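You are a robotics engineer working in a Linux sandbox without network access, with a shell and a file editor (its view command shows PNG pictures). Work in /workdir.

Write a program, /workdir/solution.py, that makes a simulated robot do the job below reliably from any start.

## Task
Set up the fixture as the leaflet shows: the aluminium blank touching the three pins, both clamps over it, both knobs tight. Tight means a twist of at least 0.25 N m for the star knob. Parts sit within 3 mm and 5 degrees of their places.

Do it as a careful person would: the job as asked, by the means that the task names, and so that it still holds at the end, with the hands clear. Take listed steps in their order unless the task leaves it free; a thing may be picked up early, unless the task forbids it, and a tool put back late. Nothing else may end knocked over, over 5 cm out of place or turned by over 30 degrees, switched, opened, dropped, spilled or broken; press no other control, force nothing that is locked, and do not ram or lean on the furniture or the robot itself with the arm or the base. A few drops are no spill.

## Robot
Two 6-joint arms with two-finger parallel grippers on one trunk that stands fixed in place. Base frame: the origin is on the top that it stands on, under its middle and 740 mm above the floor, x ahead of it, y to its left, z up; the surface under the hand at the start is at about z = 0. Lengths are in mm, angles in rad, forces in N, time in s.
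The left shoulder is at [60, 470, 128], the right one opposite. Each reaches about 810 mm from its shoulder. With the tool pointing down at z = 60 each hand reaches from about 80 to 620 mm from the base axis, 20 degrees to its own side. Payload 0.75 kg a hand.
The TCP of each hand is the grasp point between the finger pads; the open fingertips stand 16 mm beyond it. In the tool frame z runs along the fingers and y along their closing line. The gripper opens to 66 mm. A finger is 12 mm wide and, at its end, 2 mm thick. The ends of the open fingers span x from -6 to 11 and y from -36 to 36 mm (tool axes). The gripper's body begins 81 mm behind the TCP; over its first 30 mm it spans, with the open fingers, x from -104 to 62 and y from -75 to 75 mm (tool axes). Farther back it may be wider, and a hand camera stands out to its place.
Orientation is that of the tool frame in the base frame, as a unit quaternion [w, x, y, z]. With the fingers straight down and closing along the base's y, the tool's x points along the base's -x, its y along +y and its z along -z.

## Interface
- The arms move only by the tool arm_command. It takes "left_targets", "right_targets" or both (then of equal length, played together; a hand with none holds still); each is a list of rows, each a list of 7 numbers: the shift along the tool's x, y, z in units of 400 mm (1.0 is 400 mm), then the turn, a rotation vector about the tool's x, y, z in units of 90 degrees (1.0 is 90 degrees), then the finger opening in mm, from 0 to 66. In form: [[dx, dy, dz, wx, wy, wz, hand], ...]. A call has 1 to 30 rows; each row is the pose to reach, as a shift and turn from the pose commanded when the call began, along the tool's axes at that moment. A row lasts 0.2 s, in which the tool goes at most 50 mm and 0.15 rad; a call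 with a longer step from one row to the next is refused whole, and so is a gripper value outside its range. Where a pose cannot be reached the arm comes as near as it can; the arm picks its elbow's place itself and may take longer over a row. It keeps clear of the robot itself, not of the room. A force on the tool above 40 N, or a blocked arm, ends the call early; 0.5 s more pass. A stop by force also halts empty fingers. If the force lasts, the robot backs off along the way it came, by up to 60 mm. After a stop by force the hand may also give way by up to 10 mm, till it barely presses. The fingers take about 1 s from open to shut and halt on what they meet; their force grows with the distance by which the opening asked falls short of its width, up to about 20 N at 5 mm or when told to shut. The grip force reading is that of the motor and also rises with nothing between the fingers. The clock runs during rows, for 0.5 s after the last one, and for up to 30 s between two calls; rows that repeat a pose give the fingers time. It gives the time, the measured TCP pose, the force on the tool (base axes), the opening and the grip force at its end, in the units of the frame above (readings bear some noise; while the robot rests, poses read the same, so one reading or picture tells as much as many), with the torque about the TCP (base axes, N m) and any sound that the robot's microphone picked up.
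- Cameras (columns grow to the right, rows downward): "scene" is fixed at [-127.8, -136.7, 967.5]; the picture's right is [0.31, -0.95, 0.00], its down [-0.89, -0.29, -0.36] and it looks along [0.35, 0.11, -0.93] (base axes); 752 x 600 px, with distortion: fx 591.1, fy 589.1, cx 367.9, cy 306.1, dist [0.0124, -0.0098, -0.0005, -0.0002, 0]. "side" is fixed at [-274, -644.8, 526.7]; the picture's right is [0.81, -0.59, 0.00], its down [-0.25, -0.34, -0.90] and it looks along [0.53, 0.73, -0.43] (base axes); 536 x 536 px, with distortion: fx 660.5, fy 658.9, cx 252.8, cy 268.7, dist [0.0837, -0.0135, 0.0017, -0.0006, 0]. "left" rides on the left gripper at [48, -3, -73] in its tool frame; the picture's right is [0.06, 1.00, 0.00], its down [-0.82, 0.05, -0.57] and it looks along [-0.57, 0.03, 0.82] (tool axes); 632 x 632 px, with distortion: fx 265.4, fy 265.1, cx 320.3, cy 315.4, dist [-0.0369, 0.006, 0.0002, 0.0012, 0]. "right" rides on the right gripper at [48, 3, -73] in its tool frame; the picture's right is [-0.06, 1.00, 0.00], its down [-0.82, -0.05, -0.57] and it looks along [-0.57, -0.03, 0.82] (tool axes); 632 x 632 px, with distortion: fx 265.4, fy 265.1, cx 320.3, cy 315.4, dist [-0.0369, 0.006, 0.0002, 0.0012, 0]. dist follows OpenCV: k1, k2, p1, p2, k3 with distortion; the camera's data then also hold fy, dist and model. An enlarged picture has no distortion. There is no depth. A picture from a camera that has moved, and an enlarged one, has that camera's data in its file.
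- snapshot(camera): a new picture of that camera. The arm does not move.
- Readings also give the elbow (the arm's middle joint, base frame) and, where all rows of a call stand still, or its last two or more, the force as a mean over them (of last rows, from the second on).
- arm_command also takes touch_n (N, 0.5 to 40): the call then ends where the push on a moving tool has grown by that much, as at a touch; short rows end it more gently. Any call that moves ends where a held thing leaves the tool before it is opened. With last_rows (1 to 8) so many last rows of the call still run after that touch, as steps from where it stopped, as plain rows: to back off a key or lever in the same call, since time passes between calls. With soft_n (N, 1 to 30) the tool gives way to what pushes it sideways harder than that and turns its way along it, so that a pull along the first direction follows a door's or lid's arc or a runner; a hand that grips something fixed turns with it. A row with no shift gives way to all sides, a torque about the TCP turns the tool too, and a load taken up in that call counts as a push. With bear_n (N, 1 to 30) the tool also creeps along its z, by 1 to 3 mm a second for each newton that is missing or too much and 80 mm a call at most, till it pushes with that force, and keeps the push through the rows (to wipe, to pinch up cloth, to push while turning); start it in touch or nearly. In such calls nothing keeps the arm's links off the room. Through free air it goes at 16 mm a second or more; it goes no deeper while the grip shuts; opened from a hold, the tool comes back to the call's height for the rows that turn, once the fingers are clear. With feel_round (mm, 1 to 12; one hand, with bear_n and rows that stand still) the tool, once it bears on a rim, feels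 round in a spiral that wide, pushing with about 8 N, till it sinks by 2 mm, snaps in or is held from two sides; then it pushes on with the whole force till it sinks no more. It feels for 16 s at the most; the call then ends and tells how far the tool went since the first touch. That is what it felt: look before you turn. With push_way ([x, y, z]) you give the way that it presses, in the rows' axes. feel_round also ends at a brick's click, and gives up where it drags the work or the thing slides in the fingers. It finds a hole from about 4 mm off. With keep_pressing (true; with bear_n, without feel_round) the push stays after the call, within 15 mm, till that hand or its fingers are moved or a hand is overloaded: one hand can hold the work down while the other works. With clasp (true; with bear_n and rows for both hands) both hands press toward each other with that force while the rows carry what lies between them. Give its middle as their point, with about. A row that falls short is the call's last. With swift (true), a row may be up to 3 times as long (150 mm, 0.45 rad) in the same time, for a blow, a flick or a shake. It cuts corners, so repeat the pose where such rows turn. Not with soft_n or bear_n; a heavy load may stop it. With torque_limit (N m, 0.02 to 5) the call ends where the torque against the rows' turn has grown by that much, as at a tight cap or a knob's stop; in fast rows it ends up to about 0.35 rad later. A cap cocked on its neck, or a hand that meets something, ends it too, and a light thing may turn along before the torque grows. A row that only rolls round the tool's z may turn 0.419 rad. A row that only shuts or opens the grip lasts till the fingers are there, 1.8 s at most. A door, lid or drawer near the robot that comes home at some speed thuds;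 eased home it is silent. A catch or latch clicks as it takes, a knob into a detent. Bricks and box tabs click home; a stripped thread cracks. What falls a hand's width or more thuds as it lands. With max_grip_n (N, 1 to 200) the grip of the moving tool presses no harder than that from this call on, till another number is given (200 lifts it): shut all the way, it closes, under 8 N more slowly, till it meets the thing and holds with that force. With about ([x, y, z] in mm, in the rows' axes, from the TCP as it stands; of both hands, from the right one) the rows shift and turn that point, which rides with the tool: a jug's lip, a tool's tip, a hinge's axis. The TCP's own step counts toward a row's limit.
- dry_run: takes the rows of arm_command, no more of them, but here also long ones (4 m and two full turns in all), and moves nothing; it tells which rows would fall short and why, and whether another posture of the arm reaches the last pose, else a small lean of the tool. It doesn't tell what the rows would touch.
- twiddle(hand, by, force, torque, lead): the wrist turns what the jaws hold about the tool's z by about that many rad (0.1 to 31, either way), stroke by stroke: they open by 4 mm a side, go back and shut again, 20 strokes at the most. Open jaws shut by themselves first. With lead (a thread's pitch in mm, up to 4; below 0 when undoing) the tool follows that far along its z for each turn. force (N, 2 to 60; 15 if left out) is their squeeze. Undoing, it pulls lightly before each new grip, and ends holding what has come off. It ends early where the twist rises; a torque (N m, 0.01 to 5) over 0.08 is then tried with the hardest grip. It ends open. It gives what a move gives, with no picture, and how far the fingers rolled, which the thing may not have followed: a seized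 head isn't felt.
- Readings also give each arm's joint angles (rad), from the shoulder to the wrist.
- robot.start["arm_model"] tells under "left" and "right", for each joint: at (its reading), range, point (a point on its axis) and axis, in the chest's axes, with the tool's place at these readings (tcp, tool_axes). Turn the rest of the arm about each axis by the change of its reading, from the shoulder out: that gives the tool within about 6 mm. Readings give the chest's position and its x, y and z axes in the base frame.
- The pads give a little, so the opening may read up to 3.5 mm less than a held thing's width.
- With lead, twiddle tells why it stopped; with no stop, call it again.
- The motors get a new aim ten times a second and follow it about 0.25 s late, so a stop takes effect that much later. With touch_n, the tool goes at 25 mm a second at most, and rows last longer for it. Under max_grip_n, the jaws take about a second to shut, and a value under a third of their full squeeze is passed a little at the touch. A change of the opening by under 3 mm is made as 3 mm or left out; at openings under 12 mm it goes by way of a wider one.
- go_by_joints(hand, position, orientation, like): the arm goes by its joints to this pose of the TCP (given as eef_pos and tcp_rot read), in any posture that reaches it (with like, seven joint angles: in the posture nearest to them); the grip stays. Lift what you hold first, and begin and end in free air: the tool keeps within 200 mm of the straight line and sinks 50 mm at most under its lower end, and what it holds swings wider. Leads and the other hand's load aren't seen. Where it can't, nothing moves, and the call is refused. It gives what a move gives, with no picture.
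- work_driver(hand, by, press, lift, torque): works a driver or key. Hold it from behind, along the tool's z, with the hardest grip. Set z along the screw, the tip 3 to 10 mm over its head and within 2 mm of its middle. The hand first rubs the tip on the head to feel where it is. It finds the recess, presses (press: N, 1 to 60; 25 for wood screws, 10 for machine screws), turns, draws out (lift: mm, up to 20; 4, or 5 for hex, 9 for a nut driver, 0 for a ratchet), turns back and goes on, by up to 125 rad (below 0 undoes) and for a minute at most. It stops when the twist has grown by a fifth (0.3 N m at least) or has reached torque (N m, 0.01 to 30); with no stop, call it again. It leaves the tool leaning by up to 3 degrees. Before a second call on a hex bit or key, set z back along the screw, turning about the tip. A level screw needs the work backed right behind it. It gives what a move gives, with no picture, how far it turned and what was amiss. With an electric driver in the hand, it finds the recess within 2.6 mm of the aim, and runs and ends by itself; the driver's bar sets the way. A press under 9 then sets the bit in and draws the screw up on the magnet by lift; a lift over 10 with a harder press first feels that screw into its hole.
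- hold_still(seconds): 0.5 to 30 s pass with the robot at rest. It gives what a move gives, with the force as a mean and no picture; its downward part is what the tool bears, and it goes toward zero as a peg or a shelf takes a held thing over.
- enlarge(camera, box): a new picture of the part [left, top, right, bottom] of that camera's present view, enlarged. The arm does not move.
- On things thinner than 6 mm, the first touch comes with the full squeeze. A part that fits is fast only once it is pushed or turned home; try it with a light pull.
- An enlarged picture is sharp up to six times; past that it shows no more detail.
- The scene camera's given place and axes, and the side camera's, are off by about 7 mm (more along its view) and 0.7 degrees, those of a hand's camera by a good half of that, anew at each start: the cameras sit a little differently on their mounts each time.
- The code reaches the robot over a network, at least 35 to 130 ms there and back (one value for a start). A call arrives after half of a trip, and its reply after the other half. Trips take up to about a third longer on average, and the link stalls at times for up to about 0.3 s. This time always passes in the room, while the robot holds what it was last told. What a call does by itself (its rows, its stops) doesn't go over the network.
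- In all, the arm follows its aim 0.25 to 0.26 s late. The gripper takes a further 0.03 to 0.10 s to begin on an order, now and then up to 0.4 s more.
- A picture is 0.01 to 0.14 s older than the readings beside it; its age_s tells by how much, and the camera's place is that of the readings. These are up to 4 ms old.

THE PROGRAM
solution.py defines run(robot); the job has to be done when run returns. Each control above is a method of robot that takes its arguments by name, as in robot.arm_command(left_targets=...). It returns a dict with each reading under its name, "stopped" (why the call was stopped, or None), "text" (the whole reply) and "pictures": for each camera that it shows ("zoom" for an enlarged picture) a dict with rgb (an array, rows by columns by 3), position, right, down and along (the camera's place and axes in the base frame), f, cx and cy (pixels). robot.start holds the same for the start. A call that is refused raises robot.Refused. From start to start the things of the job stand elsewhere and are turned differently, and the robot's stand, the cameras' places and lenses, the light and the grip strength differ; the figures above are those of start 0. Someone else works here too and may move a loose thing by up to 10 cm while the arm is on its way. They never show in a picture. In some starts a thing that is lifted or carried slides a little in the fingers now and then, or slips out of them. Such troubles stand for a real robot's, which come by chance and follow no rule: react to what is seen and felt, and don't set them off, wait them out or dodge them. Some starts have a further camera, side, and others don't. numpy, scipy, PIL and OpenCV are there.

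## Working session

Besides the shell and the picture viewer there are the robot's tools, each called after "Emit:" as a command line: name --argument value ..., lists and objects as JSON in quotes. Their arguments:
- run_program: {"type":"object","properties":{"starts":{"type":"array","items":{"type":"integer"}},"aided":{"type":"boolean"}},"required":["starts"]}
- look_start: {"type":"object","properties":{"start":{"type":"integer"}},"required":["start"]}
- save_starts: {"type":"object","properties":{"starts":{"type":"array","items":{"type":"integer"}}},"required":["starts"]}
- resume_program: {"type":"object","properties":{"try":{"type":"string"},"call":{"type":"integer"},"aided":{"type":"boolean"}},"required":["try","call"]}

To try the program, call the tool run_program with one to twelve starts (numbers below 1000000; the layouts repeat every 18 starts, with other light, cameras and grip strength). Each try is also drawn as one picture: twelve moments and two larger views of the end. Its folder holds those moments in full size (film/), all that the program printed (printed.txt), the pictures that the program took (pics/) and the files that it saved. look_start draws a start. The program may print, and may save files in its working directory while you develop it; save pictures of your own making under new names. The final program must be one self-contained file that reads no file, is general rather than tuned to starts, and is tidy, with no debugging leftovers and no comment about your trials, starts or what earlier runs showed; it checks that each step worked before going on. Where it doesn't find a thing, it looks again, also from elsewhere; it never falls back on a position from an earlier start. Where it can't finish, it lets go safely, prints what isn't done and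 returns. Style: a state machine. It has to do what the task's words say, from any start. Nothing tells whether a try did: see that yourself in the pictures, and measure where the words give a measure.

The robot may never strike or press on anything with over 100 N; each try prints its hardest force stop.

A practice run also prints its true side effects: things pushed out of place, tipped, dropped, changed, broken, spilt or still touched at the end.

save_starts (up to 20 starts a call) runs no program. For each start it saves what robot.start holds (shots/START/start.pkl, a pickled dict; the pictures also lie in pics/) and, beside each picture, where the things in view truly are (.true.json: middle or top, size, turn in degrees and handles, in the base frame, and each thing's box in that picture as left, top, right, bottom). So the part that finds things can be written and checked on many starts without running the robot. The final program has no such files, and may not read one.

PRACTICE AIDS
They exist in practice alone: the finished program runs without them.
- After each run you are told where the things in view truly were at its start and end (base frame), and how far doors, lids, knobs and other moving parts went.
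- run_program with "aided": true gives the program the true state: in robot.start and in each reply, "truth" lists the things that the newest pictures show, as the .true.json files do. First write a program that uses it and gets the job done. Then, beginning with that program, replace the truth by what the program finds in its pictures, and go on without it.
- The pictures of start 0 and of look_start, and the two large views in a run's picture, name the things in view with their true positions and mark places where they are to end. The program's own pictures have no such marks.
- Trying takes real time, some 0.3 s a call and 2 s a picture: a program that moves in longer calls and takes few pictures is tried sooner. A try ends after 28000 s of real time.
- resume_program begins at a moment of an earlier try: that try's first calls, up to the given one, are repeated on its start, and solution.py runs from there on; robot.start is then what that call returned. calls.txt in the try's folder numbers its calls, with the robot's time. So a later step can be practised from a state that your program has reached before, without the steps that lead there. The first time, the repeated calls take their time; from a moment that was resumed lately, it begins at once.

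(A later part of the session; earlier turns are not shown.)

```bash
        rise = np.minimum(np.cumsum(self.leaflets, 0) * CELL * LEAFLET_SLOPE + 20, LEAFLET_HEIGHT)
        firm = np.maximum(self.robot, np.where(self.leaflets, rise, NOTHING)).astype(np.float32)
        for corners in (carry(T, piece) for solid, T in known for piece in solid.pieces):
            hull = cv2.convexHull(np.stack(cells(corners)[::-1], -1).astype(np.int32))
            firm = np.maximum(firm, cv2.fillConvexPoly(np.full_like(firm, NOTHING), hull, corners[:, 2].max()))
        loose = np.maximum(firm, np.where(clutter & ~self.leaflets, CLUTTER_HEIGHT, NOTHING)).astype(np.float32)
        self.firm, self.loose = (np.array([cv2.dilate(heights, disc(radius)) for radius in RADII])
                                 for heights in (firm, loose))
        self.space = CELL * cv2.distanceTransform((loose < 0).astype(np.uint8), cv2.DIST_L2, 5)

    @staticmethod
    def clearance(maps, points):
        """How far each point is from anything on the maps; below 0, how deep it is in it."""
        return np.minimum(RADII[:, None], points[:, 2] - maps[(slice(None), *cells(points))]).max(0)
EOF
cat > src/65_plan.py <<'EOF'
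# ---------------------------------------------------------------- planning

MOST_TILT = 66 * DEG
RELAY_COST = 5.0                                    # of putting a part down to take it anew
SPOTS = np.array(list(itertools.product(range(110, 471, 20), range(-380, 381, 20))), float)
GRIPPER_POINTS = GRIPPER.frame(10)


@functools.cache
def hand_points(opening):
    """Points on the fingers and the gripper, and the distance that each is to keep beyond the bare minimum."""
    points = np.r_[fingers(opening).frame(4), GRIPPER_POINTS]
    return points, np.where(points[:, 2] < -55, 8.0, 0.0)


def over_floor(G, floor):
    """The tool pose, raised a little if the fingertips would touch the floor."""
    return up(G, np.clip(floor + 2.5 - carry(G, fingers(0).corners)[:, 2].min(), 0, 5))


def crowding(clearance):
    return 10 * math.exp(-clearance / 2.5) if clearance > 0 else 10 - 0.2 * clearance


def stretch(arm, places):
    """A rough cost of working at these places with the arm."""
    distance = length(places - arm.chain.shoulder[:2])
    return np.exp((distance - 560) / 30) + np.exp((230 - distance) / 30)


class Planner:
    """Chooses poses and ways for the hands by their costs."""

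    def __init__(self, arms, rig, terrain):
        self.arms, self.rig, self.terrain = arms, rig, terrain

    def floor(self, place):
        on_plate = (np.abs(carry(inverse(self.rig.plate), place)[:2]) < PLATE_HALF).all()
        return PLATE_HEIGHT if on_plate else 0.0

    def effort(self, arm, T, opening, rise=35.0):
        """How awkward it is to come down to the tool pose from `rise` above it; infinite if it cannot be."""
        tilt = angle_between(T[:3, 2], -Z)
        if tilt > MOST_TILT:
            return math.inf
        q, spare = arm.chain.backward(up(T, rise))
        if spare < 5 or arm.chain.room(q) < 0.12 or q[4] < 0.25:
            return math.inf
        points, margins = hand_points(opening)
        points = carry(T, points)
        firm, loose = ((Terrain.clearance(maps, points) - margins).min()
                       for maps in (self.terrain.firm, self.terrain.loose))
        if firm < 0 or (points[:, 2] - margins).min() < 0:
            return math.inf
        return (1.2 * (tilt / (30 * DEG)) ** 2 + crowding(loose) + 2 * math.exp(-spare / 25)
                + 3 * math.exp((170 - length(arm.chain.outward(T))) / 30) + 0.3 * (q[5] / 2.5) ** 4)

    def viewpoint(self, arm, place, distance, roll):
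        """A tool pose from which the camera looks down on the place, with about that roll."""
        aside = unit(np.cross(place - arm.chain.shoulder, Z))
        rotations = [turn(aside * tilt * DEG) @ down(yaw * DEG)
                     for tilt in (0, 15, 30, -15, -30) for yaw in range(0, 360, 20)]
        poses = [pose(place - rotation @ [30, 0, distance], rotation) for rotation in rotations]
        costs = [self.effort(arm, T, OPEN, 0) + 0.5 * abs(arm.chain.backward(T)[0][5] - roll) for T in poses]
        return next((T for _, T in cheapest(costs, poses)[:8] if arm.reaches(T)), None)

    def seats(self, arm, step, grip, held):
        """The step's seats that the arm can take the part to, as (cost, seat), the best first."""
        costs, plate = [], self.rig.plate
        for seat in step.seats:
            T = plate @ seat @ inverse(held)
            facing = T[:3, 0] @ (plate[:3, 3] - T[:3, 3]) / 80
            costs.append(self.effort(arm, T, grip.release, 60) + 0.3 * (1 - facing))
        return cheapest(costs, step.seats)

    def seat_costs(self, step):
        """The cost of seating the part, for each arm and each grip that can."""
        return {(arm, grip): cost for arm in self.arms for grip in step.kind.grips if grip.seats
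                for cost, _ in self.seats(arm, step, grip, grip.held)[:1]}

    def stances(self, find, spin, held):
        """The ways to put the part down that the grip allows, as (cost of what is left to do, stance)."""
        kind, now = find.kind, find.kind.turnovers[find.rest]
        stances = {rest: stance @ spin if rest == find.rest else stance for rest, stance in kind.rests.items()
                   if rest == find.rest or kind.turnovers[rest] < now}
        tilts = {rest: angle_between((stance @ inverse(held))[:3, 2], -Z) for rest, stance in stances.items()}
        return cheapest([3 * RELAY_COST * kind.turnovers[rest] + 1.2 * (tilt / (30 * DEG)) ** 2
                         if tilt < MOST_TILT else math.inf for rest, tilt in tilts.items()], stances.values())

    def put_down(self, arm, step, grip, held, stances, receiver):
        """A free place on the table for the part, handy for the receiver; None if there is none."""
        merits = (np.maximum(step.kind.radius + 35 - self.terrain.space[cells(SPOTS)], 0) / 6
                  + stretch(receiver, SPOTS) + stretch(arm, SPOTS) / 4 + length(SPOTS - arm.tool[:2, 3]) / 500)
        spots = [k for k in np.argsort(merits) if self.terrain.space[cells(SPOTS[k])] > step.kind.radius + 8][:16]
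        seat = self.rig.plate @ step.seats[0]
        for _, stance in stances:
            places = [(k, level(*SPOTS[k], 0, yaw * DEG) @ stance) for k in spots for yaw in range(0, 360, 30)]
            costs = [merits[k] + self.effort(arm, T @ inverse(held), grip.release)
                     + 0.2 * abs(wrap(yaw_of(T) - yaw_of(seat), 2 * math.pi / len(step.seats))) for k, T in places]
            for _, (_, T) in cheapest(costs, places)[:4]:
                if arm.reaches(T @ inverse(held)):
                    return T
        return None

    def grasp(self, step, find, shunned):
        """The best way to take the part, to its seat or else to a better place; None if there is none."""
        seating = self.seat_costs(step)
        if not seating:
            return None
        (seater, _), least = min(seating.items(), key=lambda item: item[1])
        plans, costs = [], []
        for arm, grip, spin in itertools.product(self.arms, find.kind.grips, find.kind.spins):
            plan = Plan(arm, grip, find, spin, self.floor(find.place))
            cost = self.effort(arm, plan.goal, grip.opening) if abs(plan.goal[2, 1]) < 0.4 else math.inf
            if cost < math.inf:
                plan.stances, plan.receiver = self.stances(find, spin, grip.held), arm if plan.turns_over else seater
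                relay = least + RELAY_COST + min([cost for cost, _ in plan.stances], default=math.inf)
                plan.direct = seating.get((arm, grip), math.inf) < relay
                plans.append(plan)
                costs.append(cost + min(seating.get((arm, grip), math.inf), relay) + 4 * sum(map(plan.like, shunned)))
        for _, plan in cheapest(costs, plans)[:25]:
            if plan.arm.reaches(plan.goal) and (plan.direct or self.put_down(
                    plan.arm, step, plan.grip, plan.grip.held, plan.stances, plan.receiver) is not None):
                return plan
        return None

    def route(self, arm, goal, load):
        """The poses that lead to the goal as low and as straight as is clear. `load`: points of what is held."""
        points, margins = hand_points(arm.opening or 30.0)
        points, margins = np.r_[points, load], np.r_[margins, np.zeros(len(load))]
        start, chain, best = arm.tool, arm.chain, (math.inf, None)
        middle = unit((start[:3, 3] + goal[:3, 3]) / 2 * [1, 1, 0] - chain.shoulder * [1, 1, 0] + 60 * X)
        for detour, height in itertools.product((False, True), (0, 75, 100, 130, 170, 220)):
            poses = [self.raised(arm, start, height), self.raised(arm, goal, height), goal]
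            if detour:
                hub = chain.backward(pose(chain.shoulder * [1, 1, 0] + 330 * middle + max(height, 130) * Z, down(0)))[0]
                poses[1:1] = [chain.forward(np.r_[hub[:5], chain.backward(T)[0][5]]) for T in poses[:2]]
            harm = 0.0
            for q in chain.path(arm.q, poses, 25.0):
                T = chain.forward(q)
                placed = carry(T, points)
                clearance = (np.minimum(Terrain.clearance(self.terrain.loose, placed), placed[:, 2]) - margins).min()
                harm += (max(10 - clearance, 0) ** 2 + 3000 * max(0.05 - chain.room(q), 0)
                         + 2 * max(160 - length(chain.outward(T)), 0))
            best = min(best, (harm + 0.1 * height + 30 * detour, poses), key=lambda way: way[0])
            if harm < 1:
                break
        return best[1]

    @staticmethod
    def raised(arm, T, height):
        """The pose lifted to that height, and drawn in as far as it takes to reach it."""
        if height > T[2, 3]:
            T = up(T, height - T[2, 3])
            T = shifted(T, -1.2 * max(6 - arm.chain.backward(T)[1], 0) * unit(arm.chain.outward(T)))
        return T


class Plan:
    """A way to take a part. `goal` is the tool's pose; unless `direct`, the part is put down on the way."""

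    def __init__(self, arm, grip, find, spin, floor):
        self.arm, self.grip, self.turns_over = arm, grip, find.kind.turnovers[find.rest] >= 1
        self.part = find.pose @ spin
        self.goal = over_floor(self.part @ inverse(grip.held), floor)
        self.direct, self.stances, self.receiver = True, [], arm

    def like(self, other):
        step = step_between(self.goal, other.goal)
        return self.arm is other.arm and length(step[:3]) < 25 and length(step[3:]) < 25 * DEG


def cheapest(costs, things):
    """The things of finite cost, as (cost, thing), the cheapest first."""
    return sorted(((cost, thing) for cost, thing in zip(costs, things) if cost < math.inf), key=lambda pair: pair[0])
EOF
cat > src/70_job.py <<'EOF'
# ---------------------------------------------------------------- the state machine

SURVEYS = ([(300, 170, 280), (430, 250, 280), (150, 250, 280)],
           [(370, 350, 240), (390, 90, 240), (270, 90, 240), (170, 150, 240), (230, 320, 240)])
PLAIN = 0.72                                        # the score of a part that is seen well from close by
TIGHT = 0.36                                        # N m, with a margin over what is asked
MOST_TROUBLES, MOST_GRASPS, MOST_SURVEYS = 14, 18, 4        # for each step


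class State(enum.Enum):
    SURVEY = "look the table over"
    CALIBRATE = "calibrate the arms on the plate"
    NEXT = "turn to the next step"
    LOCATE = "take a close look at a part"
    GRASP = "pick the part up"
    RELAY = "put it down where it is easier to take"
    SEAT = "put it in its place"
    VERIFY = "see whether it sits well"
    TIGHTEN = "screw the knob down"
    RECOVER = "get back to a safe state"
    CHECK = "look the whole fixture over"
    GIVE_UP = "let go"
    DONE = "done"


class Job:
    """Each state is a method of its name that returns the next state, or raises Trouble."""

    def __init__(self, robot):
        self.robot, self.arms = robot, [Arm(robot, side) for side in ("left", "right")]
        self.rig, self.terrain = Rig(self.arms), Terrain(self.arms)
        self.planner = Planner(self.arms, self.rig, self.terrain)
        self.arm, self.step, self.calibrated = self.arms[0], None, []
        self.done = {}                              # the finished steps, with their parts' poses on the plate
        self.shots, self.hints = [], {}             # the last survey, and where it suggests parts of each kind
        self.find = self.plan = None                # the part to take, and how
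        self.held = None                            # its pose in the tool frame, while it is held
        self.left_at = None                         # its pose on the plate, once it has been let go there
        self.tight, self.shunned, self.trouble = False, [], None
        self.troubles = self.grasps = self.surveys = 0

    def run(self):
        state = State.SURVEY
        while state is not State.DONE:
            try:
                state = getattr(self, state.name.lower())()
            except (Trouble, self.robot.Refused) as trouble:
                self.trouble, self.troubles = trouble, self.troubles + 1
                state = (State.DONE if state is State.GIVE_UP
                         else State.RECOVER if self.troubles <= MOST_TROUBLES else State.GIVE_UP)
        for step in STEPS:
            if step not in self.done:
                print(f"Not done: {step.name}" + (f" ({self.trouble})" if step is self.step else ""))

    # ------------------------------------------------------------ states

    def survey(self):
        if self.surveys == MOST_SURVEYS:
            self.trouble = Trouble("the plate or the part was not found")
            return State.GIVE_UP
        stops, self.surveys = SURVEYS[self.surveys % 2], self.surveys + 1
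        self.shots, self.hints = [], {}
        for arm in sorted(self.arms, key=lambda arm: arm is not self.arm):
            self.arm = arm
            arm.grip(OPEN)
            for stop in [pose((x, arm.sign * y, z), down(0)) for x, y, z in stops] + [arm.parking]:
                self.travel(stop) if self.calibrated else arm.go(stop)
                self.shots.append(Shot(arm))
                if arm not in self.calibrated:
                    self.rig.see_fingers(arm, self.shots[-1].picture)
                self.sight_plate(self.shots[-1])
        if self.rig.plate is None:
            return State.SURVEY
        self.map_survey()
        return State.CALIBRATE

    def calibrate(self):
        for arm in self.arms[::-1]:
            if arm not in self.calibrated:
                self.use(arm)
                sightings = [self.sight_plate(self.look_at(self.rig.plate[:3, 3], distance, roll))
                             for distance, roll in ((140, 0), (100, 1.4), (100, -1.4))]
                if sum(sighting is not None for sighting in sightings) < 2:
                    return State.SURVEY
                self.calibrated.append(arm)
                self.map_survey()
        return State.NEXT

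    def next(self):
        step = next((step for step in STEPS if step not in self.done), None)
        if step is not self.step:
            self.step, self.left_at, self.tight, self.shunned = step, None, False, []
            self.troubles = self.grasps = self.surveys = 0
        return State.CHECK if step is None else State.LOCATE

    def locate(self):
        kind, hints = self.step.kind, self.hints_of(self.step.kind)
        if not hints:
            return State.SURVEY
        place = hints.pop(0)
        self.use(min(self.arms, key=lambda arm: stretch(arm, place[:2]) + (arm is not self.arm)))
        self.arm.grip(OPEN)
        shot = self.look_at(place, 115, np.clip(self.arm.q[5], -1.5, 1.5))
        finds = self.loose_parts(shot, kind, place, 170)
        plain = [find for find in finds if find.score > PLAIN]
        if not plain:
            hints[:0] = [find.place for find in finds[:1] if find.score > 0.45 and length(find.place - place) > 30]
            return State.LOCATE
        self.find = min(plain, key=lambda find: length(find.place - place))
        hints[:] = [hint for hint in hints if length(hint - self.find.place) > 40]
        self.terrain.see(shot.view(), self.fixture() + [(kind.body, self.find.pose)], self.find.place)
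        return State.GRASP

    def grasp(self):
        kind, self.grasps = self.step.kind, self.grasps + 1
        if self.grasps > MOST_GRASPS:
            return State.GIVE_UP
        self.terrain.build(self.fixture())
        self.plan = plan = self.planner.grasp(self.step, self.find, self.shunned)
        if plan is None:
            raise Trouble("there is no way to take the part to its place")
        self.use(plan.arm)
        arm, grip = plan.arm, plan.grip
        arm.grip(grip.opening)
        for _ in range(3):
            self.travel(self.hover(plan.goal, carry(plan.part, kind.body.corners)))
            finds = self.loose_parts(Shot(arm), kind, self.find.place, 45)
            if not finds or finds[0].score < PLAIN - 0.1:
                raise Trouble("the part is not where it was")
            self.find, before = finds[0], plan.goal
            plan.follow(self.find, self.planner.floor(self.find.place))
            change = step_between(before, plan.goal)
            if length(change[3:]) > 15 * DEG or length(change[:3]) > 25 or abs(change[2]) > 8:
                return State.GRASP
            if length(change[:2]) < 4:
                break
        self.shunned.append(plan)
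        above = up(plan.goal, (arm.tool - plan.goal)[2, 3])
        arm.settle(above, within=1.2)
        if arm.press(up(plan.goal, 1), lag=5) > 3:
            raise Trouble("the fingers came down on something")
        arm.settle(plan.goal, within=0.9)
        arm.grip(0)
        if not grip.fits(arm.width):
            raise Trouble("the fingers did not close on the part")
        self.held = inverse(arm.tool) @ plan.part
        arm.go(up(arm.tool, 40), pace=CAREFUL)
        self.sight_load(Shot(arm))
        self.shunned.remove(plan)
        self.find = None
        return State.SEAT if plan.direct else State.RELAY

    def relay(self):
        arm, plan, kind = self.arm, self.plan, self.step.kind
        for _ in range(4):
            place = self.planner.put_down(arm, self.step, plan.grip, self.held, plan.stances, plan.receiver)
            if place is None:
                raise Trouble("there is no room to put the part down")
            self.travel(up(place @ inverse(self.held), 45))
            shot = Shot(arm)
            self.sight_load(shot)
            middle = carry(place, kind.middle)
            self.terrain.see(shot.view([(kind.body, shot.tool @ self.held)], 3), self.fixture(), middle)
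            self.terrain.build(self.fixture())
            goal = place @ inverse(self.held)
            if (self.terrain.space[cells(middle)] > kind.radius
                    and self.planner.effort(arm, over_floor(goal, 0), plan.grip.release) < math.inf):
                break
        arm.settle(up(goal, 10), within=0.8)
        arm.press(up(goal, -8), lag=4)
        self.let_go()
        self.hints_of(kind).insert(0, middle)
        return State.LOCATE

    def seat(self):
        arm, step = self.arm, self.step
        seats = self.planner.seats(arm, step, self.plan.grip, self.held)
        seat = next((seat for _, seat in seats[:4] if arm.reaches(self.rig.plate @ seat @ inverse(self.held))), None)
        if seat is None:
            return State.RELAY
        near = shifted(seat, [3, -3, 0]) if step.kind is BLANK else seat
        over_studs = STUD_HEIGHT + 12 - carry(seat, step.kind.body.corners)[:, 2].min()
        self.travel(up(self.rig.plate @ near @ inverse(self.held), max(over_studs, step.entry + 14)))
        goal, tip = self.sight_seat(near)
        if length((goal - arm.tool)[:2, 3]) > 12:
            return State.SEAT
        arm.settle(up(goal, step.entry + 8), tip, 1.0)
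        for aside in (0, 0, X, -X, Y, -Y):
            goal, tip = self.sight_seat(near)
            goal = shifted(goal, aside)
            arm.settle(up(goal, step.entry + 3), tip)
            if arm.press(up(goal, step.entry - 5), tip) < 2:
                break
            arm.ease()
            arm.go(up(arm.tool, 7), pace=SLOW)
        else:
            raise Trouble("the part does not go into its place")
        arm.press(up(goal, 0.5 if step.kind is BLANK else -3), tip)
        if step.kind is BLANK:
            self.slide_home(shifted(goal, self.rig.plate[:3, :3] @ (seat - near)[:3, 3]))
        self.left_at = seat
        self.let_go()
        return State.VERIFY

    def verify(self):
        step, seat = self.step, self.left_at
        seen = self.sight_seated(Shot(self.arm), step, seat)
        if seen is None:
            seen = self.sight_seated(self.look_at(carry(self.rig.plate, seat[:3, 3]), 100, 0), step, seat)
        if seen is not None and step.sits_well(seat, seen):
            if step.kind is KNOB and not self.tight:
                self.left_at = seat @ level(0, 0, 0, yaw_of(inverse(seat) @ seen))
                return State.TIGHTEN
            self.done[step] = seat
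            self.terrain.build(self.fixture())
            return State.NEXT
        self.left_at, self.tight = None, False
        self.hints_of(step.kind).insert(0, carry(self.rig.plate, seat[:3, 3]))
        if seen is None:
            raise Trouble("the part is not in its place")
        self.find = Find(step.kind, "upright", self.rig.plate @ seen, PROPPED, 1.0)
        return State.GRASP

    def tighten(self):
        arm, sixth = self.arm, math.pi / 3
        low, high = self.planner.free_rolls(arm, self.screwing_pose(self.rig.plate))
        arm.grip(SCREWING.opening)
        friction, turned, stiff = 0.1, 0.0, False
        while not self.tight:
            if turned > 65:
                raise Trouble("the knob turns without getting tight")
            back = math.floor((arm.q[5] - low) / sixth) if not stiff else int(arm.q[5] > high - 0.9)
            self.take_knob(-back * sixth)
            start = arm.q[5]
            if stiff:
                self.tight = self.wrench(friction, high)
                turned += 5
            else:
                try:
                    arm.roll(high - start, torque_limit=0.3)
                    friction = float(np.clip(arm.twist, 0.08, 0.2))
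                except Stopped:
                    stiff = True
                turned += arm.q[5] - start
            drop = min((arm.q[5] - start) / (2 * math.pi) * THREAD_LEAD, self.left_at[2, 3] - CLAMP_HEIGHT)
            self.left_at = self.left_at @ level(0, 0, -drop, start - arm.q[5])
            arm.grip(SCREWING.opening)
        self.left_at[2, 3] = CLAMP_HEIGHT
        arm.go(up(arm.tool, 45), pace=CAREFUL)
        return State.VERIFY

    def recover(self):
        arm = self.arm
        if self.held is not None and self.plan.grip.fits(arm.width):
            arm.go(up(arm.tool, 30), pace=CAREFUL)
            return State.RELAY
        if self.held is not None or self.find is not None:
            place = arm.tool[:3, 3] * [1, 1, 0] if self.held is not None else self.find.place
            self.hints_of(self.step.kind).insert(0, place)
        self.held = self.find = None
        arm.grip(min(max(arm.width + 12, arm.opening), OPEN))
        arm.go(self.planner.raised(arm, arm.tool, 100), pace=CAREFUL)
        if len(self.calibrated) < len(self.arms):
            return State.SURVEY
        return State.NEXT if self.left_at is None else State.VERIFY

    def check(self):
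        doubts = list(STEPS)
        for roll in (0, 1.5, -1.5):
            shot = self.look_at(self.rig.plate[:3, 3], 120, roll)
            doubts = [step for step in doubts if (seen := self.sight_seated(shot, step, self.done[step])) is None
                      or not step.sits_well(self.done[step], seen, 3.0)]
            if not doubts:
                break
        for step in doubts:
            print(f"In doubt: {step.name}")
        self.travel(self.arm.parking)
        return State.DONE

    def give_up(self):
        arm = self.arm
        if self.held is not None:
            arm.press(up(arm.tool, -arm.tool[2, 3]), lag=4)
            self.let_go()
        arm.grip(OPEN)
        self.travel(arm.parking)
        return State.DONE

    # ------------------------------------------------------------ moves

    def use(self, arm):
        """Makes this the working arm, and parks the other."""
        if arm is not self.arm:
            self.travel(self.arm.parking)
            self.arm = arm

    def travel(self, goal):
        arm, loaded = self.arm, self.held is not None
        load = carry(self.held, self.step.kind.body.frame(6)) if loaded else np.zeros((0, 3))
        for _ in range(3):
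            miss = step_between(arm.tool, goal)
            if length(miss[:3]) < 6 and length(miss[3:]) < 3 * DEG:
                return
            arm.go(*self.planner.route(arm, goal, load), pace=25.0 if loaded else FAST)
        if length((goal - arm.tool)[:3, 3]) > 20:
            raise Trouble("the arm does not get there")

    def hover(self, goal, corners):
        """The goal, raised till the fingertips clear the part with these corners and any clutter."""
        tips = carry(goal, fingers(0).corners)[:, 2].min()
        return up(goal, max(corners[:, 2].max(), CLUTTER_HEIGHT) + 13 - tips)

    def let_go(self):
        arm, self.held = self.arm, None
        arm.ease()
        arm.grip(self.plan.grip.release)
        arm.go(up(arm.tool, 50), pace=CAREFUL)

    def slide_home(self, home):
        """Slides the blank against the two pins and then against the third, and leans on them lightly."""
        self.arm.ease()
        for x, y in ((3, 0), (0, 1), (-2, 2), (-2, 2), (-2, 2), (-1, 1)):
            self.arm.go(shifted(home, self.rig.plate[:3, :3] @ [x, y, 0.5]), pace=SLOW)

    def screwing_pose(self, plate):
        """The tool's pose on the knob, with the roll that is nearest to its present one."""
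        poses = [plate @ self.left_at @ spin @ inverse(SCREWING.held) for spin in KNOB.spins]
        return min(poses, key=lambda T: abs(self.arm.chain.backward(T)[0][5] - self.arm.q[5]))

    def take_knob(self, roll):
        """Rolls the open hand by that much, centres it on the knob and shuts it."""
        arm = self.arm
        if roll:
            arm.roll(roll)
        plate = self.sight_plate(Shot(arm), [(KNOB.body, self.rig.plate @ self.left_at)])
        goal = self.screwing_pose(self.rig.plate if plate is None else plate)
        if (arm.tool - goal)[2, 3] > 10:
            arm.settle(up(goal, 20), within=1.2)
        arm.settle(goal, within=0.9)
        arm.grip(0)
        if not SCREWING.fits(arm.width):
            raise Trouble("the fingers did not close on the knob")

    def wrench(self, friction, limit):
        """Turns the knob on in short steps, till it is tight or pries the fingers apart. Tells if it is tight."""
        arm, width, most = self.arm, self.arm.width, 0.0
        while arm.q[5] < limit and most < TIGHT and arm.width < width + 1.2:
            arm.roll(0.07)
            most = max(most, arm.twist - friction)
        return most > 0.8 * TIGHT

    # ------------------------------------------------------------ looks

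    def fixture(self, plate=None, without=None):
        """The solids of the plate and of what is on it."""
        plate = self.rig.plate if plate is None else plate
        return [(PLATE.body, plate), (STUD_RODS, plate)] + [
            (step.kind.body, plate @ seat) for step, seat in self.done.items() if step is not without]

    def map_survey(self):
        self.terrain.clutter[:] = True
        for shot in self.shots:
            self.terrain.see(shot.view(), self.fixture())
        self.terrain.build(self.fixture())

    def look_at(self, place, distance, roll):
        goal = self.planner.viewpoint(self.arm, place, distance, roll)
        if goal is None:
            raise Trouble("there is nowhere to look from")
        self.travel(goal)
        return Shot(self.arm)

    def loose_parts(self, shot, kind, near=None, within=math.inf):
        """The parts of that kind in the shot, other than those in place and those in the leaflets' pictures."""
        view = shot.view(self.fixture()[0 if kind is KNOB else 2:], 2.0)
        finds = find_parts(view, kind, self.planner.floor, near, within)
        return [find for find in finds if self.terrain.firm[0][cells(find.place)] < 70]

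    def hints_of(self, kind):
        """The places that are still to be tried for such a part, the likeliest first."""
        if kind not in self.hints:
            self.hints[kind] = []
            finds = [find for shot in self.shots for find in self.loose_parts(shot, kind)]
            for find in sorted(finds, key=lambda find: -find.score):
                if find.score > 0.4 and all(length(find.place - hint) > 35 for hint in self.hints[kind]):
                    self.hints[kind].append(find.place)
        return self.hints[kind]

    def sight_plate(self, shot, covers=()):
        """Where the shot, which has to be the newest, shows the plate; None if it does not."""
        def fitted(guess):
            view = shot.view([*covers, *self.fixture(guess)[1:]])
            return fit(view, PLATE, guess, spread(5, 5, 2, 2), (5, 3, 1.5, 0.8, 0.5))

        sightings = [fitted(self.rig.plate)] if shot.arm in self.calibrated else []
        if not sightings or sightings[0].score < 0.7:
            guess = find_plate(shot.view(covers))
            sightings += [] if guess is None else [fitted(guess)]
        seen = max(sightings, key=lambda sighting: sighting.score, default=None)
        if seen is None or seen.score < 0.6 or seen.count < 80:
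            return None
        from_tool = inverse(shot.tool) @ seen.pose
        self.rig.see_plate(shot.arm, seen)
        return shot.tool @ from_tool

    def sight_load(self, shot):
        """Finds how the part lies in the fingers, where it may have slid."""
        kind, view = self.step.kind, shot.view()
        if not self.plan.grip.fits(shot.width):
            raise Trouble("the part has slipped out")
        view.camera = shot.arm.mount
        pivot, sigma = carry(inverse(self.held), PINCH), np.r_[4, 1, 3, np.array([1.5, 8, 1.5]) * DEG]
        seen = fit(view, kind, self.held, sigma, pivot=pivot)
        if seen.score < 0.65:
            starts = [pose(PINCH + [x, 0, z], turn(Y * lean * DEG)) @ pose(-PINCH) @ self.held
                      for x, z, lean in itertools.product((-5, 0, 5), (0, 5), (-20, 0, 20))]
            other = max((fit(view, kind, T, sigma, pivot=pivot) for T in starts), key=lambda other: other.score)
            seen = other if other.score > seen.score + 0.1 else seen
        if seen.score < 0.35:
            raise Trouble("the part is not seen in the fingers")
        self.held = seen.pose

    def sight_seat(self, seat):
        """The tool pose that takes the held part to the seat, and the part's tip in the tool frame."""
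        shot = Shot(self.arm)
        self.sight_load(shot)
        plate = self.sight_plate(shot, [(self.step.kind.body, shot.tool @ self.held)])
        goal = (self.rig.plate if plate is None else plate) @ seat @ inverse(self.held)
        return goal, carry(self.held, self.step.tip)

    def sight_seated(self, shot, step, seat):
        """The pose on the plate of the part that should be at the seat; None if it is not seen there."""
        kind = step.kind
        plate = self.sight_plate(shot, [(kind.body, self.rig.plate @ seat)])
        plate = self.rig.plate if plate is None else plate
        higher = [(solid, T) for solid, T in self.fixture(plate, step)[2:]
                  if carry(T, solid.corners)[:, 2].max() > carry(plate @ seat, kind.body.corners)[:, 2].max() + 2]
        view = shot.view(higher)
        sigma = spread(0.5, 5, 1, 8) if kind is KNOB else spread(3, 3, 2, 4)
        seen = fit(view, kind, plate @ seat, sigma, (5, 3, 1.5, 0.8, 0.5), pivot=kind.middle)
        return inverse(plate) @ seen.pose if coloured_share(view, kind, seen.pose) > 0.65 and seen.score > 0.3 else None


def run(robot):
    Job(robot).run()
EOF
python3 - <<'EOF'
p='/workdir/src/20_things.py'; s=open(p).read()
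s=s.replace('''        self.opening, self.release = min(OPEN, width + 22), width + 9
''','''        self.opening, self.release = min(OPEN, width + 22), width + 9

    def fits(self, width):
        """Whether fingers that read this width can be holding the part so."""
        return self.width - 4.5 < width < self.width + 3.5
''')
s=s.replace('''        self.tip, self.probes = np.array(tip, float), np.array(probes, float)
''','''        self.tip, self.probes = np.array(tip, float), np.array(probes, float)

    def sits_well(self, seat, T, slack=None):
        misses = carry(T, self.probes) - carry(seat, self.probes)
        return length(misses[:, :2]).max() < (slack or self.slack) and abs(misses[:, 2].mean()) < 3
''')
open(p,'w').write(s)
p='/workdir/src/65_plan.py'; s=open(p).read()
s=s.replace('''    def like(self, other):''','''    def follow(self, find, floor):
        """Keeps the grip, for the part as it is seen now."""
        self.part = min((find.pose @ spin for spin in find.kind.spins),
                        key=lambda T: length(step_between(self.part, T)[3:]))
        self.goal = over_floor(self.part @ inverse(self.grip.held), floor)

    def like(self, other):''')
s=s.replace('''    def route(self, arm, goal, load):''','''    def free_rolls(self, arm, T):
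        """The least and the most roll that the hand can turn to from the tool pose."""
        q, ends = arm.chain.backward(T)[0], []
        for step in (-0.1, 0.1):
            roll = q[5]
            while self.effort(arm, arm.chain.forward(np.r_[q[:5], roll + step]), SCREWING.opening, 0) < math.inf:
                roll += step
            ends.append(roll)
        return ends

    def route(self, arm, goal, load):''')
open(p,'w').write(s)
EOF
cat > dev/trace.py <<'EOF'
# ---- development tracing
import pickle, time as _time, traceback as _tb
np.set_printoptions(precision=1,suppress=True,linewidth=200)
LOG=[]; REPLAY=None; KEEP=True
def P(*a):
    with open('out.txt','a') as f: print('[%d]'%(len(LOG)-1),*a,file=f)
def deg(s): s=np.array(s,float); s[3:]/=DEG; return s
def _pack(r):
    if not r.get('pictures'): return r
    return {**r,'pictures':{k:{**p,'rgb':cv2.imencode('.png',np.asarray(p['rgb']))[1].tobytes()} for k,p in r['pictures'].items()}}
def _unpack(r):
    if not r.get('pictures'): return r
    return {**r,'pictures':{k:{**p,'rgb':cv2.imdecode(np.frombuffer(p['rgb'],np.uint8),1)} for k,p in r['pictures'].items()}}
class Rec:
    def __init__(s,r,replay=None):
        s._r=r; s.Refused=r.Refused; s._log=[]
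        if replay: s._log=pickle.load(open('/workdir/runs/%s/log.pkl'%replay[0],'rb'))[:replay[1]+1]
        s.start=_unpack(s._log[0][2]) if replay else r.start; LOG.append(('start',{},_pack(s.start)))
    def __getattr__(s,n):
        def g(**kw):
            if len(LOG)<len(s._log):
                if n=='dry_run' and s._log[len(LOG)][0]!=n: return {'text':''}
                while n!='dry_run' and s._log[len(LOG)][0]=='dry_run': LOG.append(s._log[len(LOG)])
                name,_,r=s._log[len(LOG)]; assert name==n,(len(LOG),name,n); LOG.append((n,kw,r)); r=_unpack(r)
            else:
                r=getattr(s._r,n)(**kw); LOG.append((n,kw,_pack(r) if n=='snapshot' else {**r,'pictures':{}}))
            if r.get('stopped'): P('STOPPED',r['stopped'][:110])
            if n=='dry_run' and 'fall short' in r['text']: P('dry',r['text'][:150].replace('\n',' '))
            if n=='arm_command' and 'out of reach' in r['text']: P('SHORT',r['text'][r['text'].index('out of reach'):][:160].replace('\n',' '))
            return r
        return g
NAMES={PIN:'pin',BLANK:'blank',CLAMP:'clamp',KNOB:'knob',PLATE:'plate'}
def note(view,items,name,zoom=1.3):
    im=(255*(view.rgb[:,:,::-1]/255)**0.75).astype(np.uint8)
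    im=cv2.resize(im,None,fx=zoom,fy=zoom,interpolation=cv2.INTER_CUBIC)
    for k,T in items:
        for p in (view.project(carry(T,outline(view,k,T)[0]))+0.5)*zoom-0.5:
            if np.abs(p).max()<5000: cv2.circle(im,tuple(np.int32(p*16)),11,(0,255,0),-1,cv2.LINE_AA,4)
    cv2.imwrite('n%04d_%s.jpg'%(len(LOG)-1,name),im[:int(im.shape[0]*0.7)])
def wrap_method(cls,name,after):
    f=getattr(cls,name)
    def g(self,*a,**k):
        n=len(LOG); r=f(self,*a,**k); after(self,r,len(LOG)-n,*a,**k); return r
    setattr(cls,name,g)
def _state(name):
    f=getattr(Job,name)
    def g(self):
        t=[l[2]['time_s'] for l in LOG[-30:] if 'time_s' in l[2]]
        P('==',name.upper(),self.step.name if self.step else '',self.arm.side,'t=%d'%(t[-1] if t else 0))
        try: return f(self)
        except Exception as e: P('!!',type(e).__name__,str(e)[:150]); raise
    setattr(Job,name,g)
for _s in State:
    if _s is not State.DONE: _state(_s.name.lower())
def _parts(self,r,n,shot,kind,near=None,within=None):
    P(' parts',NAMES[kind],[(f.rest,*np.round(f.place).astype(int).tolist(),round(float(f.score),2),'P'*(f.sigma is PROPPED)) for f in r if f.score>0.4][:4])
    if near is not None: note(shot.view(),[(kind,f.pose) for f in r[:2]],'find')
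wrap_method(Job,'loose_parts',_parts)
_fit=fit; FITS=[]
def fit(view,kind,start,*a,**k):
    r=_fit(view,kind,start,*a,**k); FITS.append((view,kind,start,r)); del FITS[:-30]; return r
def _load(self,r,n,shot):
    view,kind,start,seen=[f for f in FITS if f[3].pose is self.held][-1]
    P(' load %.2f'%seen.score,deg(step_between(start,seen.pose)),'vs plan',deg(step_between(self.plan.grip.held,seen.pose)),'w',shot.width); note(view,[(kind,seen.pose)],'load')
wrap_method(Job,'sight_load',_load)
def _seated(self,r,n,shot,step,seat):
    view,kind,start,seen=FITS[-1]
    P(' seated',step.name,'%.2f'%seen.score,'share %.2f'%coloured_share(view,kind,seen.pose),deg(step_between(start,seen.pose)),None if r is None else step.sits_well(seat,r)); note(view,[(kind,seen.pose)],'seated_'+NAMES[kind])
wrap_method(Job,'sight_seated',_seated)
_sp=Rig.see_plate
def _see_plate(self,arm,seen):
    P(' plate %.2f'%seen.score,seen.count,deg(step_between(self.plate,seen.pose)) if self.plate is not None else seen.pose[:3,3]); _sp(self,arm,seen)
Rig.see_plate=_see_plate
wrap_method(Job,'sight_plate',lambda self,r,n,*a:r is None and P(' no plate'))
wrap_method(Rig,'see_fingers',lambda self,r,n,*a:P(' fingers',r))
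wrap_method(Arm,'press',lambda self,r,n,goal,tip=PINCH,**k:P(' press',n,carry(self.tool,tip)-carry(goal,tip),'strain %.1f'%self.strain,'F',self.force))
wrap_method(Arm,'settle',lambda self,r,n,goal,tip=PINCH,within=0:P(' settle',n,carry(self.tool,tip)-carry(goal,tip)))
wrap_method(Arm,'roll',lambda self,r,n,angle,**k:P(' roll %.2f -> %.2f twist %.2f w %.1f'%(angle,self.q[5],self.twist,self.width),self.force))
def _plan(self,r,n,*a):
    if r: P(' plan',r.arm.side,'direct' if r.direct else 'relay','w',r.grip.width,'tilt %d'%(angle_between(r.goal[:3,2],-Z)/DEG),'at',r.goal[:3,3],'q',r.arm.chain.backward(r.goal)[0],'effort %.1f'%self.effort(r.arm,r.goal,r.grip.opening))
wrap_method(Planner,'grasp',_plan)
wrap_method(Planner,'put_down',lambda self,r,n,*a:P(' put down',None if r is None else (r[:3,3],r[2,:3])))
def _map(self,r,n):
    t=self.terrain; cv2.imwrite('map%04d.png'%len(LOG),np.dstack([np.clip(t.firm[0]+40,0,255),np.clip(t.loose[0]+40,0,255),np.clip(t.loose[0]+40,0,255)])[::-1,::-1].astype(np.uint8))
wrap_method(Job,'map_survey',_map)
def run(robot):
    global JOB
    t0=_time.process_time()
    try: JOB=Job(Rec(robot,REPLAY)); JOB.run()
    except Exception: P(_tb.format_exc())
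    P('cpu %.0f'%(_time.process_time()-t0)); pickle.dump(LOG,open('log.pkl','wb'))
EOF
dev/build.sh dev/trace.py && python3 -c "
import solution" && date
```

```text
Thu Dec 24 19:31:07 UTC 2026
```

```bash
cd /workdir && ls && wc -l src/* dev/* && cat dev/build.sh && cat dev/trace.py
```

```text
dev
pics
runs
shots
solution.py
src
start0
tmp
    13 src/00_head.py
   164 src/10_geometry.py
   178 src/20_things.py
   151 src/30_view.py
   223 src/40_arm.py
    71 src/50_plate.py
   101 src/52_parts.py
    72 src/55_rig.py
    68 src/60_terrain.py
   191 src/65_plan.py
   445 src/70_job.py
    31 dev/base.py
    36 dev/base2.py
     2 dev/build.sh
    23 dev/dbg.py
    44 dev/e1.py
    12 dev/e2.py
     9 dev/e3.py
    72 dev/e4.py
    72 dev/exp_base.py
    27 dev/kin.py
    14 dev/layouts.py
    19 dev/plot.py
    24 dev/rec.py
    12 dev/replay.py
    91 dev/trace.py
   113 dev/v0.py
  2278 total
#!/bin/bash
cd /workdir; (for f in src/*.py "$@"; do cat $f; echo; echo; done) > solution.py
# ---- development tracing
import pickle, time as _time, traceback as _tb
np.set_printoptions(precision=1,suppress=True,linewidth=200)
LOG=[]; REPLAY=None; KEEP=True
def P(*a):
    with open('out.txt','a') as f: print('[%d]'%(len(LOG)-1),*a,file=f)
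def deg(s): s=np.array(s,float); s[3:]/=DEG; return s
def _pack(r):
    if not r.get('pictures'): return r
    return {**r,'pictures':{k:{**p,'rgb':cv2.imencode('.png',np.asarray(p['rgb']))[1].tobytes()} for k,p in r['pictures'].items()}}
def _unpack(r):
    if not r.get('pictures'): return r
    return {**r,'pictures':{k:{**p,'rgb':cv2.imdecode(np.frombuffer(p['rgb'],np.uint8),1)} for k,p in r['pictures'].items()}}
class Rec:
    def __init__(s,r,replay=None):
        s._r=r; s.Refused=r.Refused; s._log=[]
        if replay: s._log=pickle.load(open('/workdir/runs/%s/log.pkl'%replay[0],'rb'))[:replay[1]+1]
        s.start=_unpack(s._log[0][2]) if replay else r.start; LOG.append(('start',{},_pack(s.start)))
    def __getattr__(s,n):
        def g(**kw):
            if len(LOG)<len(s._log):
                if n=='dry_run' and s._log[len(LOG)][0]!=n: return {'text':''}
                while n!='dry_run' and s._log[len(LOG)][0]=='dry_run': LOG.append(s._log[len(LOG)])
                name,_,r=s._log[len(LOG)]; assert name==n,(len(LOG),name,n); LOG.append((n,kw,r)); r=_unpack(r)
            else:
                r=getattr(s._r,n)(**kw); LOG.append((n,kw,_pack(r) if n=='snapshot' else {**r,'pictures':{}}))
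            if r.get('stopped'): P('STOPPED',r['stopped'][:110])
            if n=='dry_run' and 'fall short' in r['text']: P('dry',r['text'][:150].replace('\n',' '))
            if n=='arm_command' and 'out of reach' in r['text']: P('SHORT',r['text'][r['text'].index('out of reach'):][:160].replace('\n',' '))
            return r
        return g
NAMES={PIN:'pin',BLANK:'blank',CLAMP:'clamp',KNOB:'knob',PLATE:'plate'}
def note(view,items,name,zoom=1.3):
    im=(255*(view.rgb[:,:,::-1]/255)**0.75).astype(np.uint8)
    im=cv2.resize(im,None,fx=zoom,fy=zoom,interpolation=cv2.INTER_CUBIC)
    for k,T in items:
        for p in (view.project(carry(T,outline(view,k,T)[0]))+0.5)*zoom-0.5:
            if np.abs(p).max()<5000: cv2.circle(im,tuple(np.int32(p*16)),11,(0,255,0),-1,cv2.LINE_AA,4)
    cv2.imwrite('n%04d_%s.jpg'%(len(LOG)-1,name),im[:int(im.shape[0]*0.7)])
def wrap_method(cls,name,after):
    f=getattr(cls,name)
    def g(self,*a,**k):
        n=len(LOG); r=f(self,*a,**k); after(self,r,len(LOG)-n,*a,**k); return r
    setattr(cls,name,g)
def _state(name):
    f=getattr(Job,name)
    def g(self):
        t=[l[2]['time_s'] for l in LOG[-30:] if 'time_s' in l[2]]
        P('==',name.upper(),self.step.name if self.step else '',self.arm.side,'t=%d'%(t[-1] if t else 0))
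        try: return f(self)
        except Exception as e: P('!!',type(e).__name__,str(e)[:150]); raise
    setattr(Job,name,g)
for _s in State:
    if _s is not State.DONE: _state(_s.name.lower())
def _parts(self,r,n,shot,kind,near=None,within=None):
    P(' parts',NAMES[kind],[(f.rest,*np.round(f.place).astype(int).tolist(),round(float(f.score),2),'P'*(f.sigma is PROPPED)) for f in r if f.score>0.4][:4])
    if near is not None: note(shot.view(),[(kind,f.pose) for f in r[:2]],'find')
wrap_method(Job,'loose_parts',_parts)
_fit=fit; FITS=[]
def fit(view,kind,start,*a,**k):
    r=_fit(view,kind,start,*a,**k); FITS.append((view,kind,start,r)); del FITS[:-30]; return r
def _load(self,r,n,shot):
    view,kind,start,seen=[f for f in FITS if f[3].pose is self.held][-1]
    P(' load %.2f'%seen.score,deg(step_between(start,seen.pose)),'vs plan',deg(step_between(self.plan.grip.held,seen.pose)),'w',shot.width); note(view,[(kind,seen.pose)],'load')
wrap_method(Job,'sight_load',_load)
def _seated(self,r,n,shot,step,seat):
    view,kind,start,seen=FITS[-1]
    P(' seated',step.name,'%.2f'%seen.score,'share %.2f'%coloured_share(view,kind,seen.pose),deg(step_between(start,seen.pose)),None if r is None else step.sits_well(seat,r)); note(view,[(kind,seen.pose)],'seated_'+NAMES[kind])
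wrap_method(Job,'sight_seated',_seated)
_sp=Rig.see_plate
def _see_plate(self,arm,seen):
    P(' plate %.2f'%seen.score,seen.count,deg(step_between(self.plate,seen.pose)) if self.plate is not None else seen.pose[:3,3]); _sp(self,arm,seen)
Rig.see_plate=_see_plate
wrap_method(Job,'sight_plate',lambda self,r,n,*a:r is None and P(' no plate'))
wrap_method(Rig,'see_fingers',lambda self,r,n,*a:P(' fingers',r))
wrap_method(Arm,'press',lambda self,r,n,goal,tip=PINCH,**k:P(' press',n,carry(self.tool,tip)-carry(goal,tip),'strain %.1f'%self.strain,'F',self.force))
wrap_method(Arm,'settle',lambda self,r,n,goal,tip=PINCH,within=0:P(' settle',n,carry(self.tool,tip)-carry(goal,tip)))
wrap_method(Arm,'roll',lambda self,r,n,angle,**k:P(' roll %.2f -> %.2f twist %.2f w %.1f'%(angle,self.q[5],self.twist,self.width),self.force))
def _plan(self,r,n,*a):
    if r: P(' plan',r.arm.side,'direct' if r.direct else 'relay','w',r.grip.width,'tilt %d'%(angle_between(r.goal[:3,2],-Z)/DEG),'at',r.goal[:3,3],'q',r.arm.chain.backward(r.goal)[0],'effort %.1f'%self.effort(r.arm,r.goal,r.grip.opening))
wrap_method(Planner,'grasp',_plan)
wrap_method(Planner,'put_down',lambda self,r,n,*a:P(' put down',None if r is None else (r[:3,3],r[2,:3])))
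def _map(self,r,n):
    t=self.terrain; cv2.imwrite('map%04d.png'%len(LOG),np.dstack([np.clip(t.firm[0]+40,0,255),np.clip(t.loose[0]+40,0,255),np.clip(t.loose[0]+40,0,255)])[::-1,::-1].astype(np.uint8))
wrap_method(Job,'map_survey',_map)
def run(robot):
    global JOB
    t0=_time.process_time()
    try: JOB=Job(Rec(robot,REPLAY)); JOB.run()
    except Exception: P(_tb.format_exc())
    P('cpu %.0f'%(_time.process_time()-t0)); pickle.dump(LOG,open('log.pkl','wb'))
```

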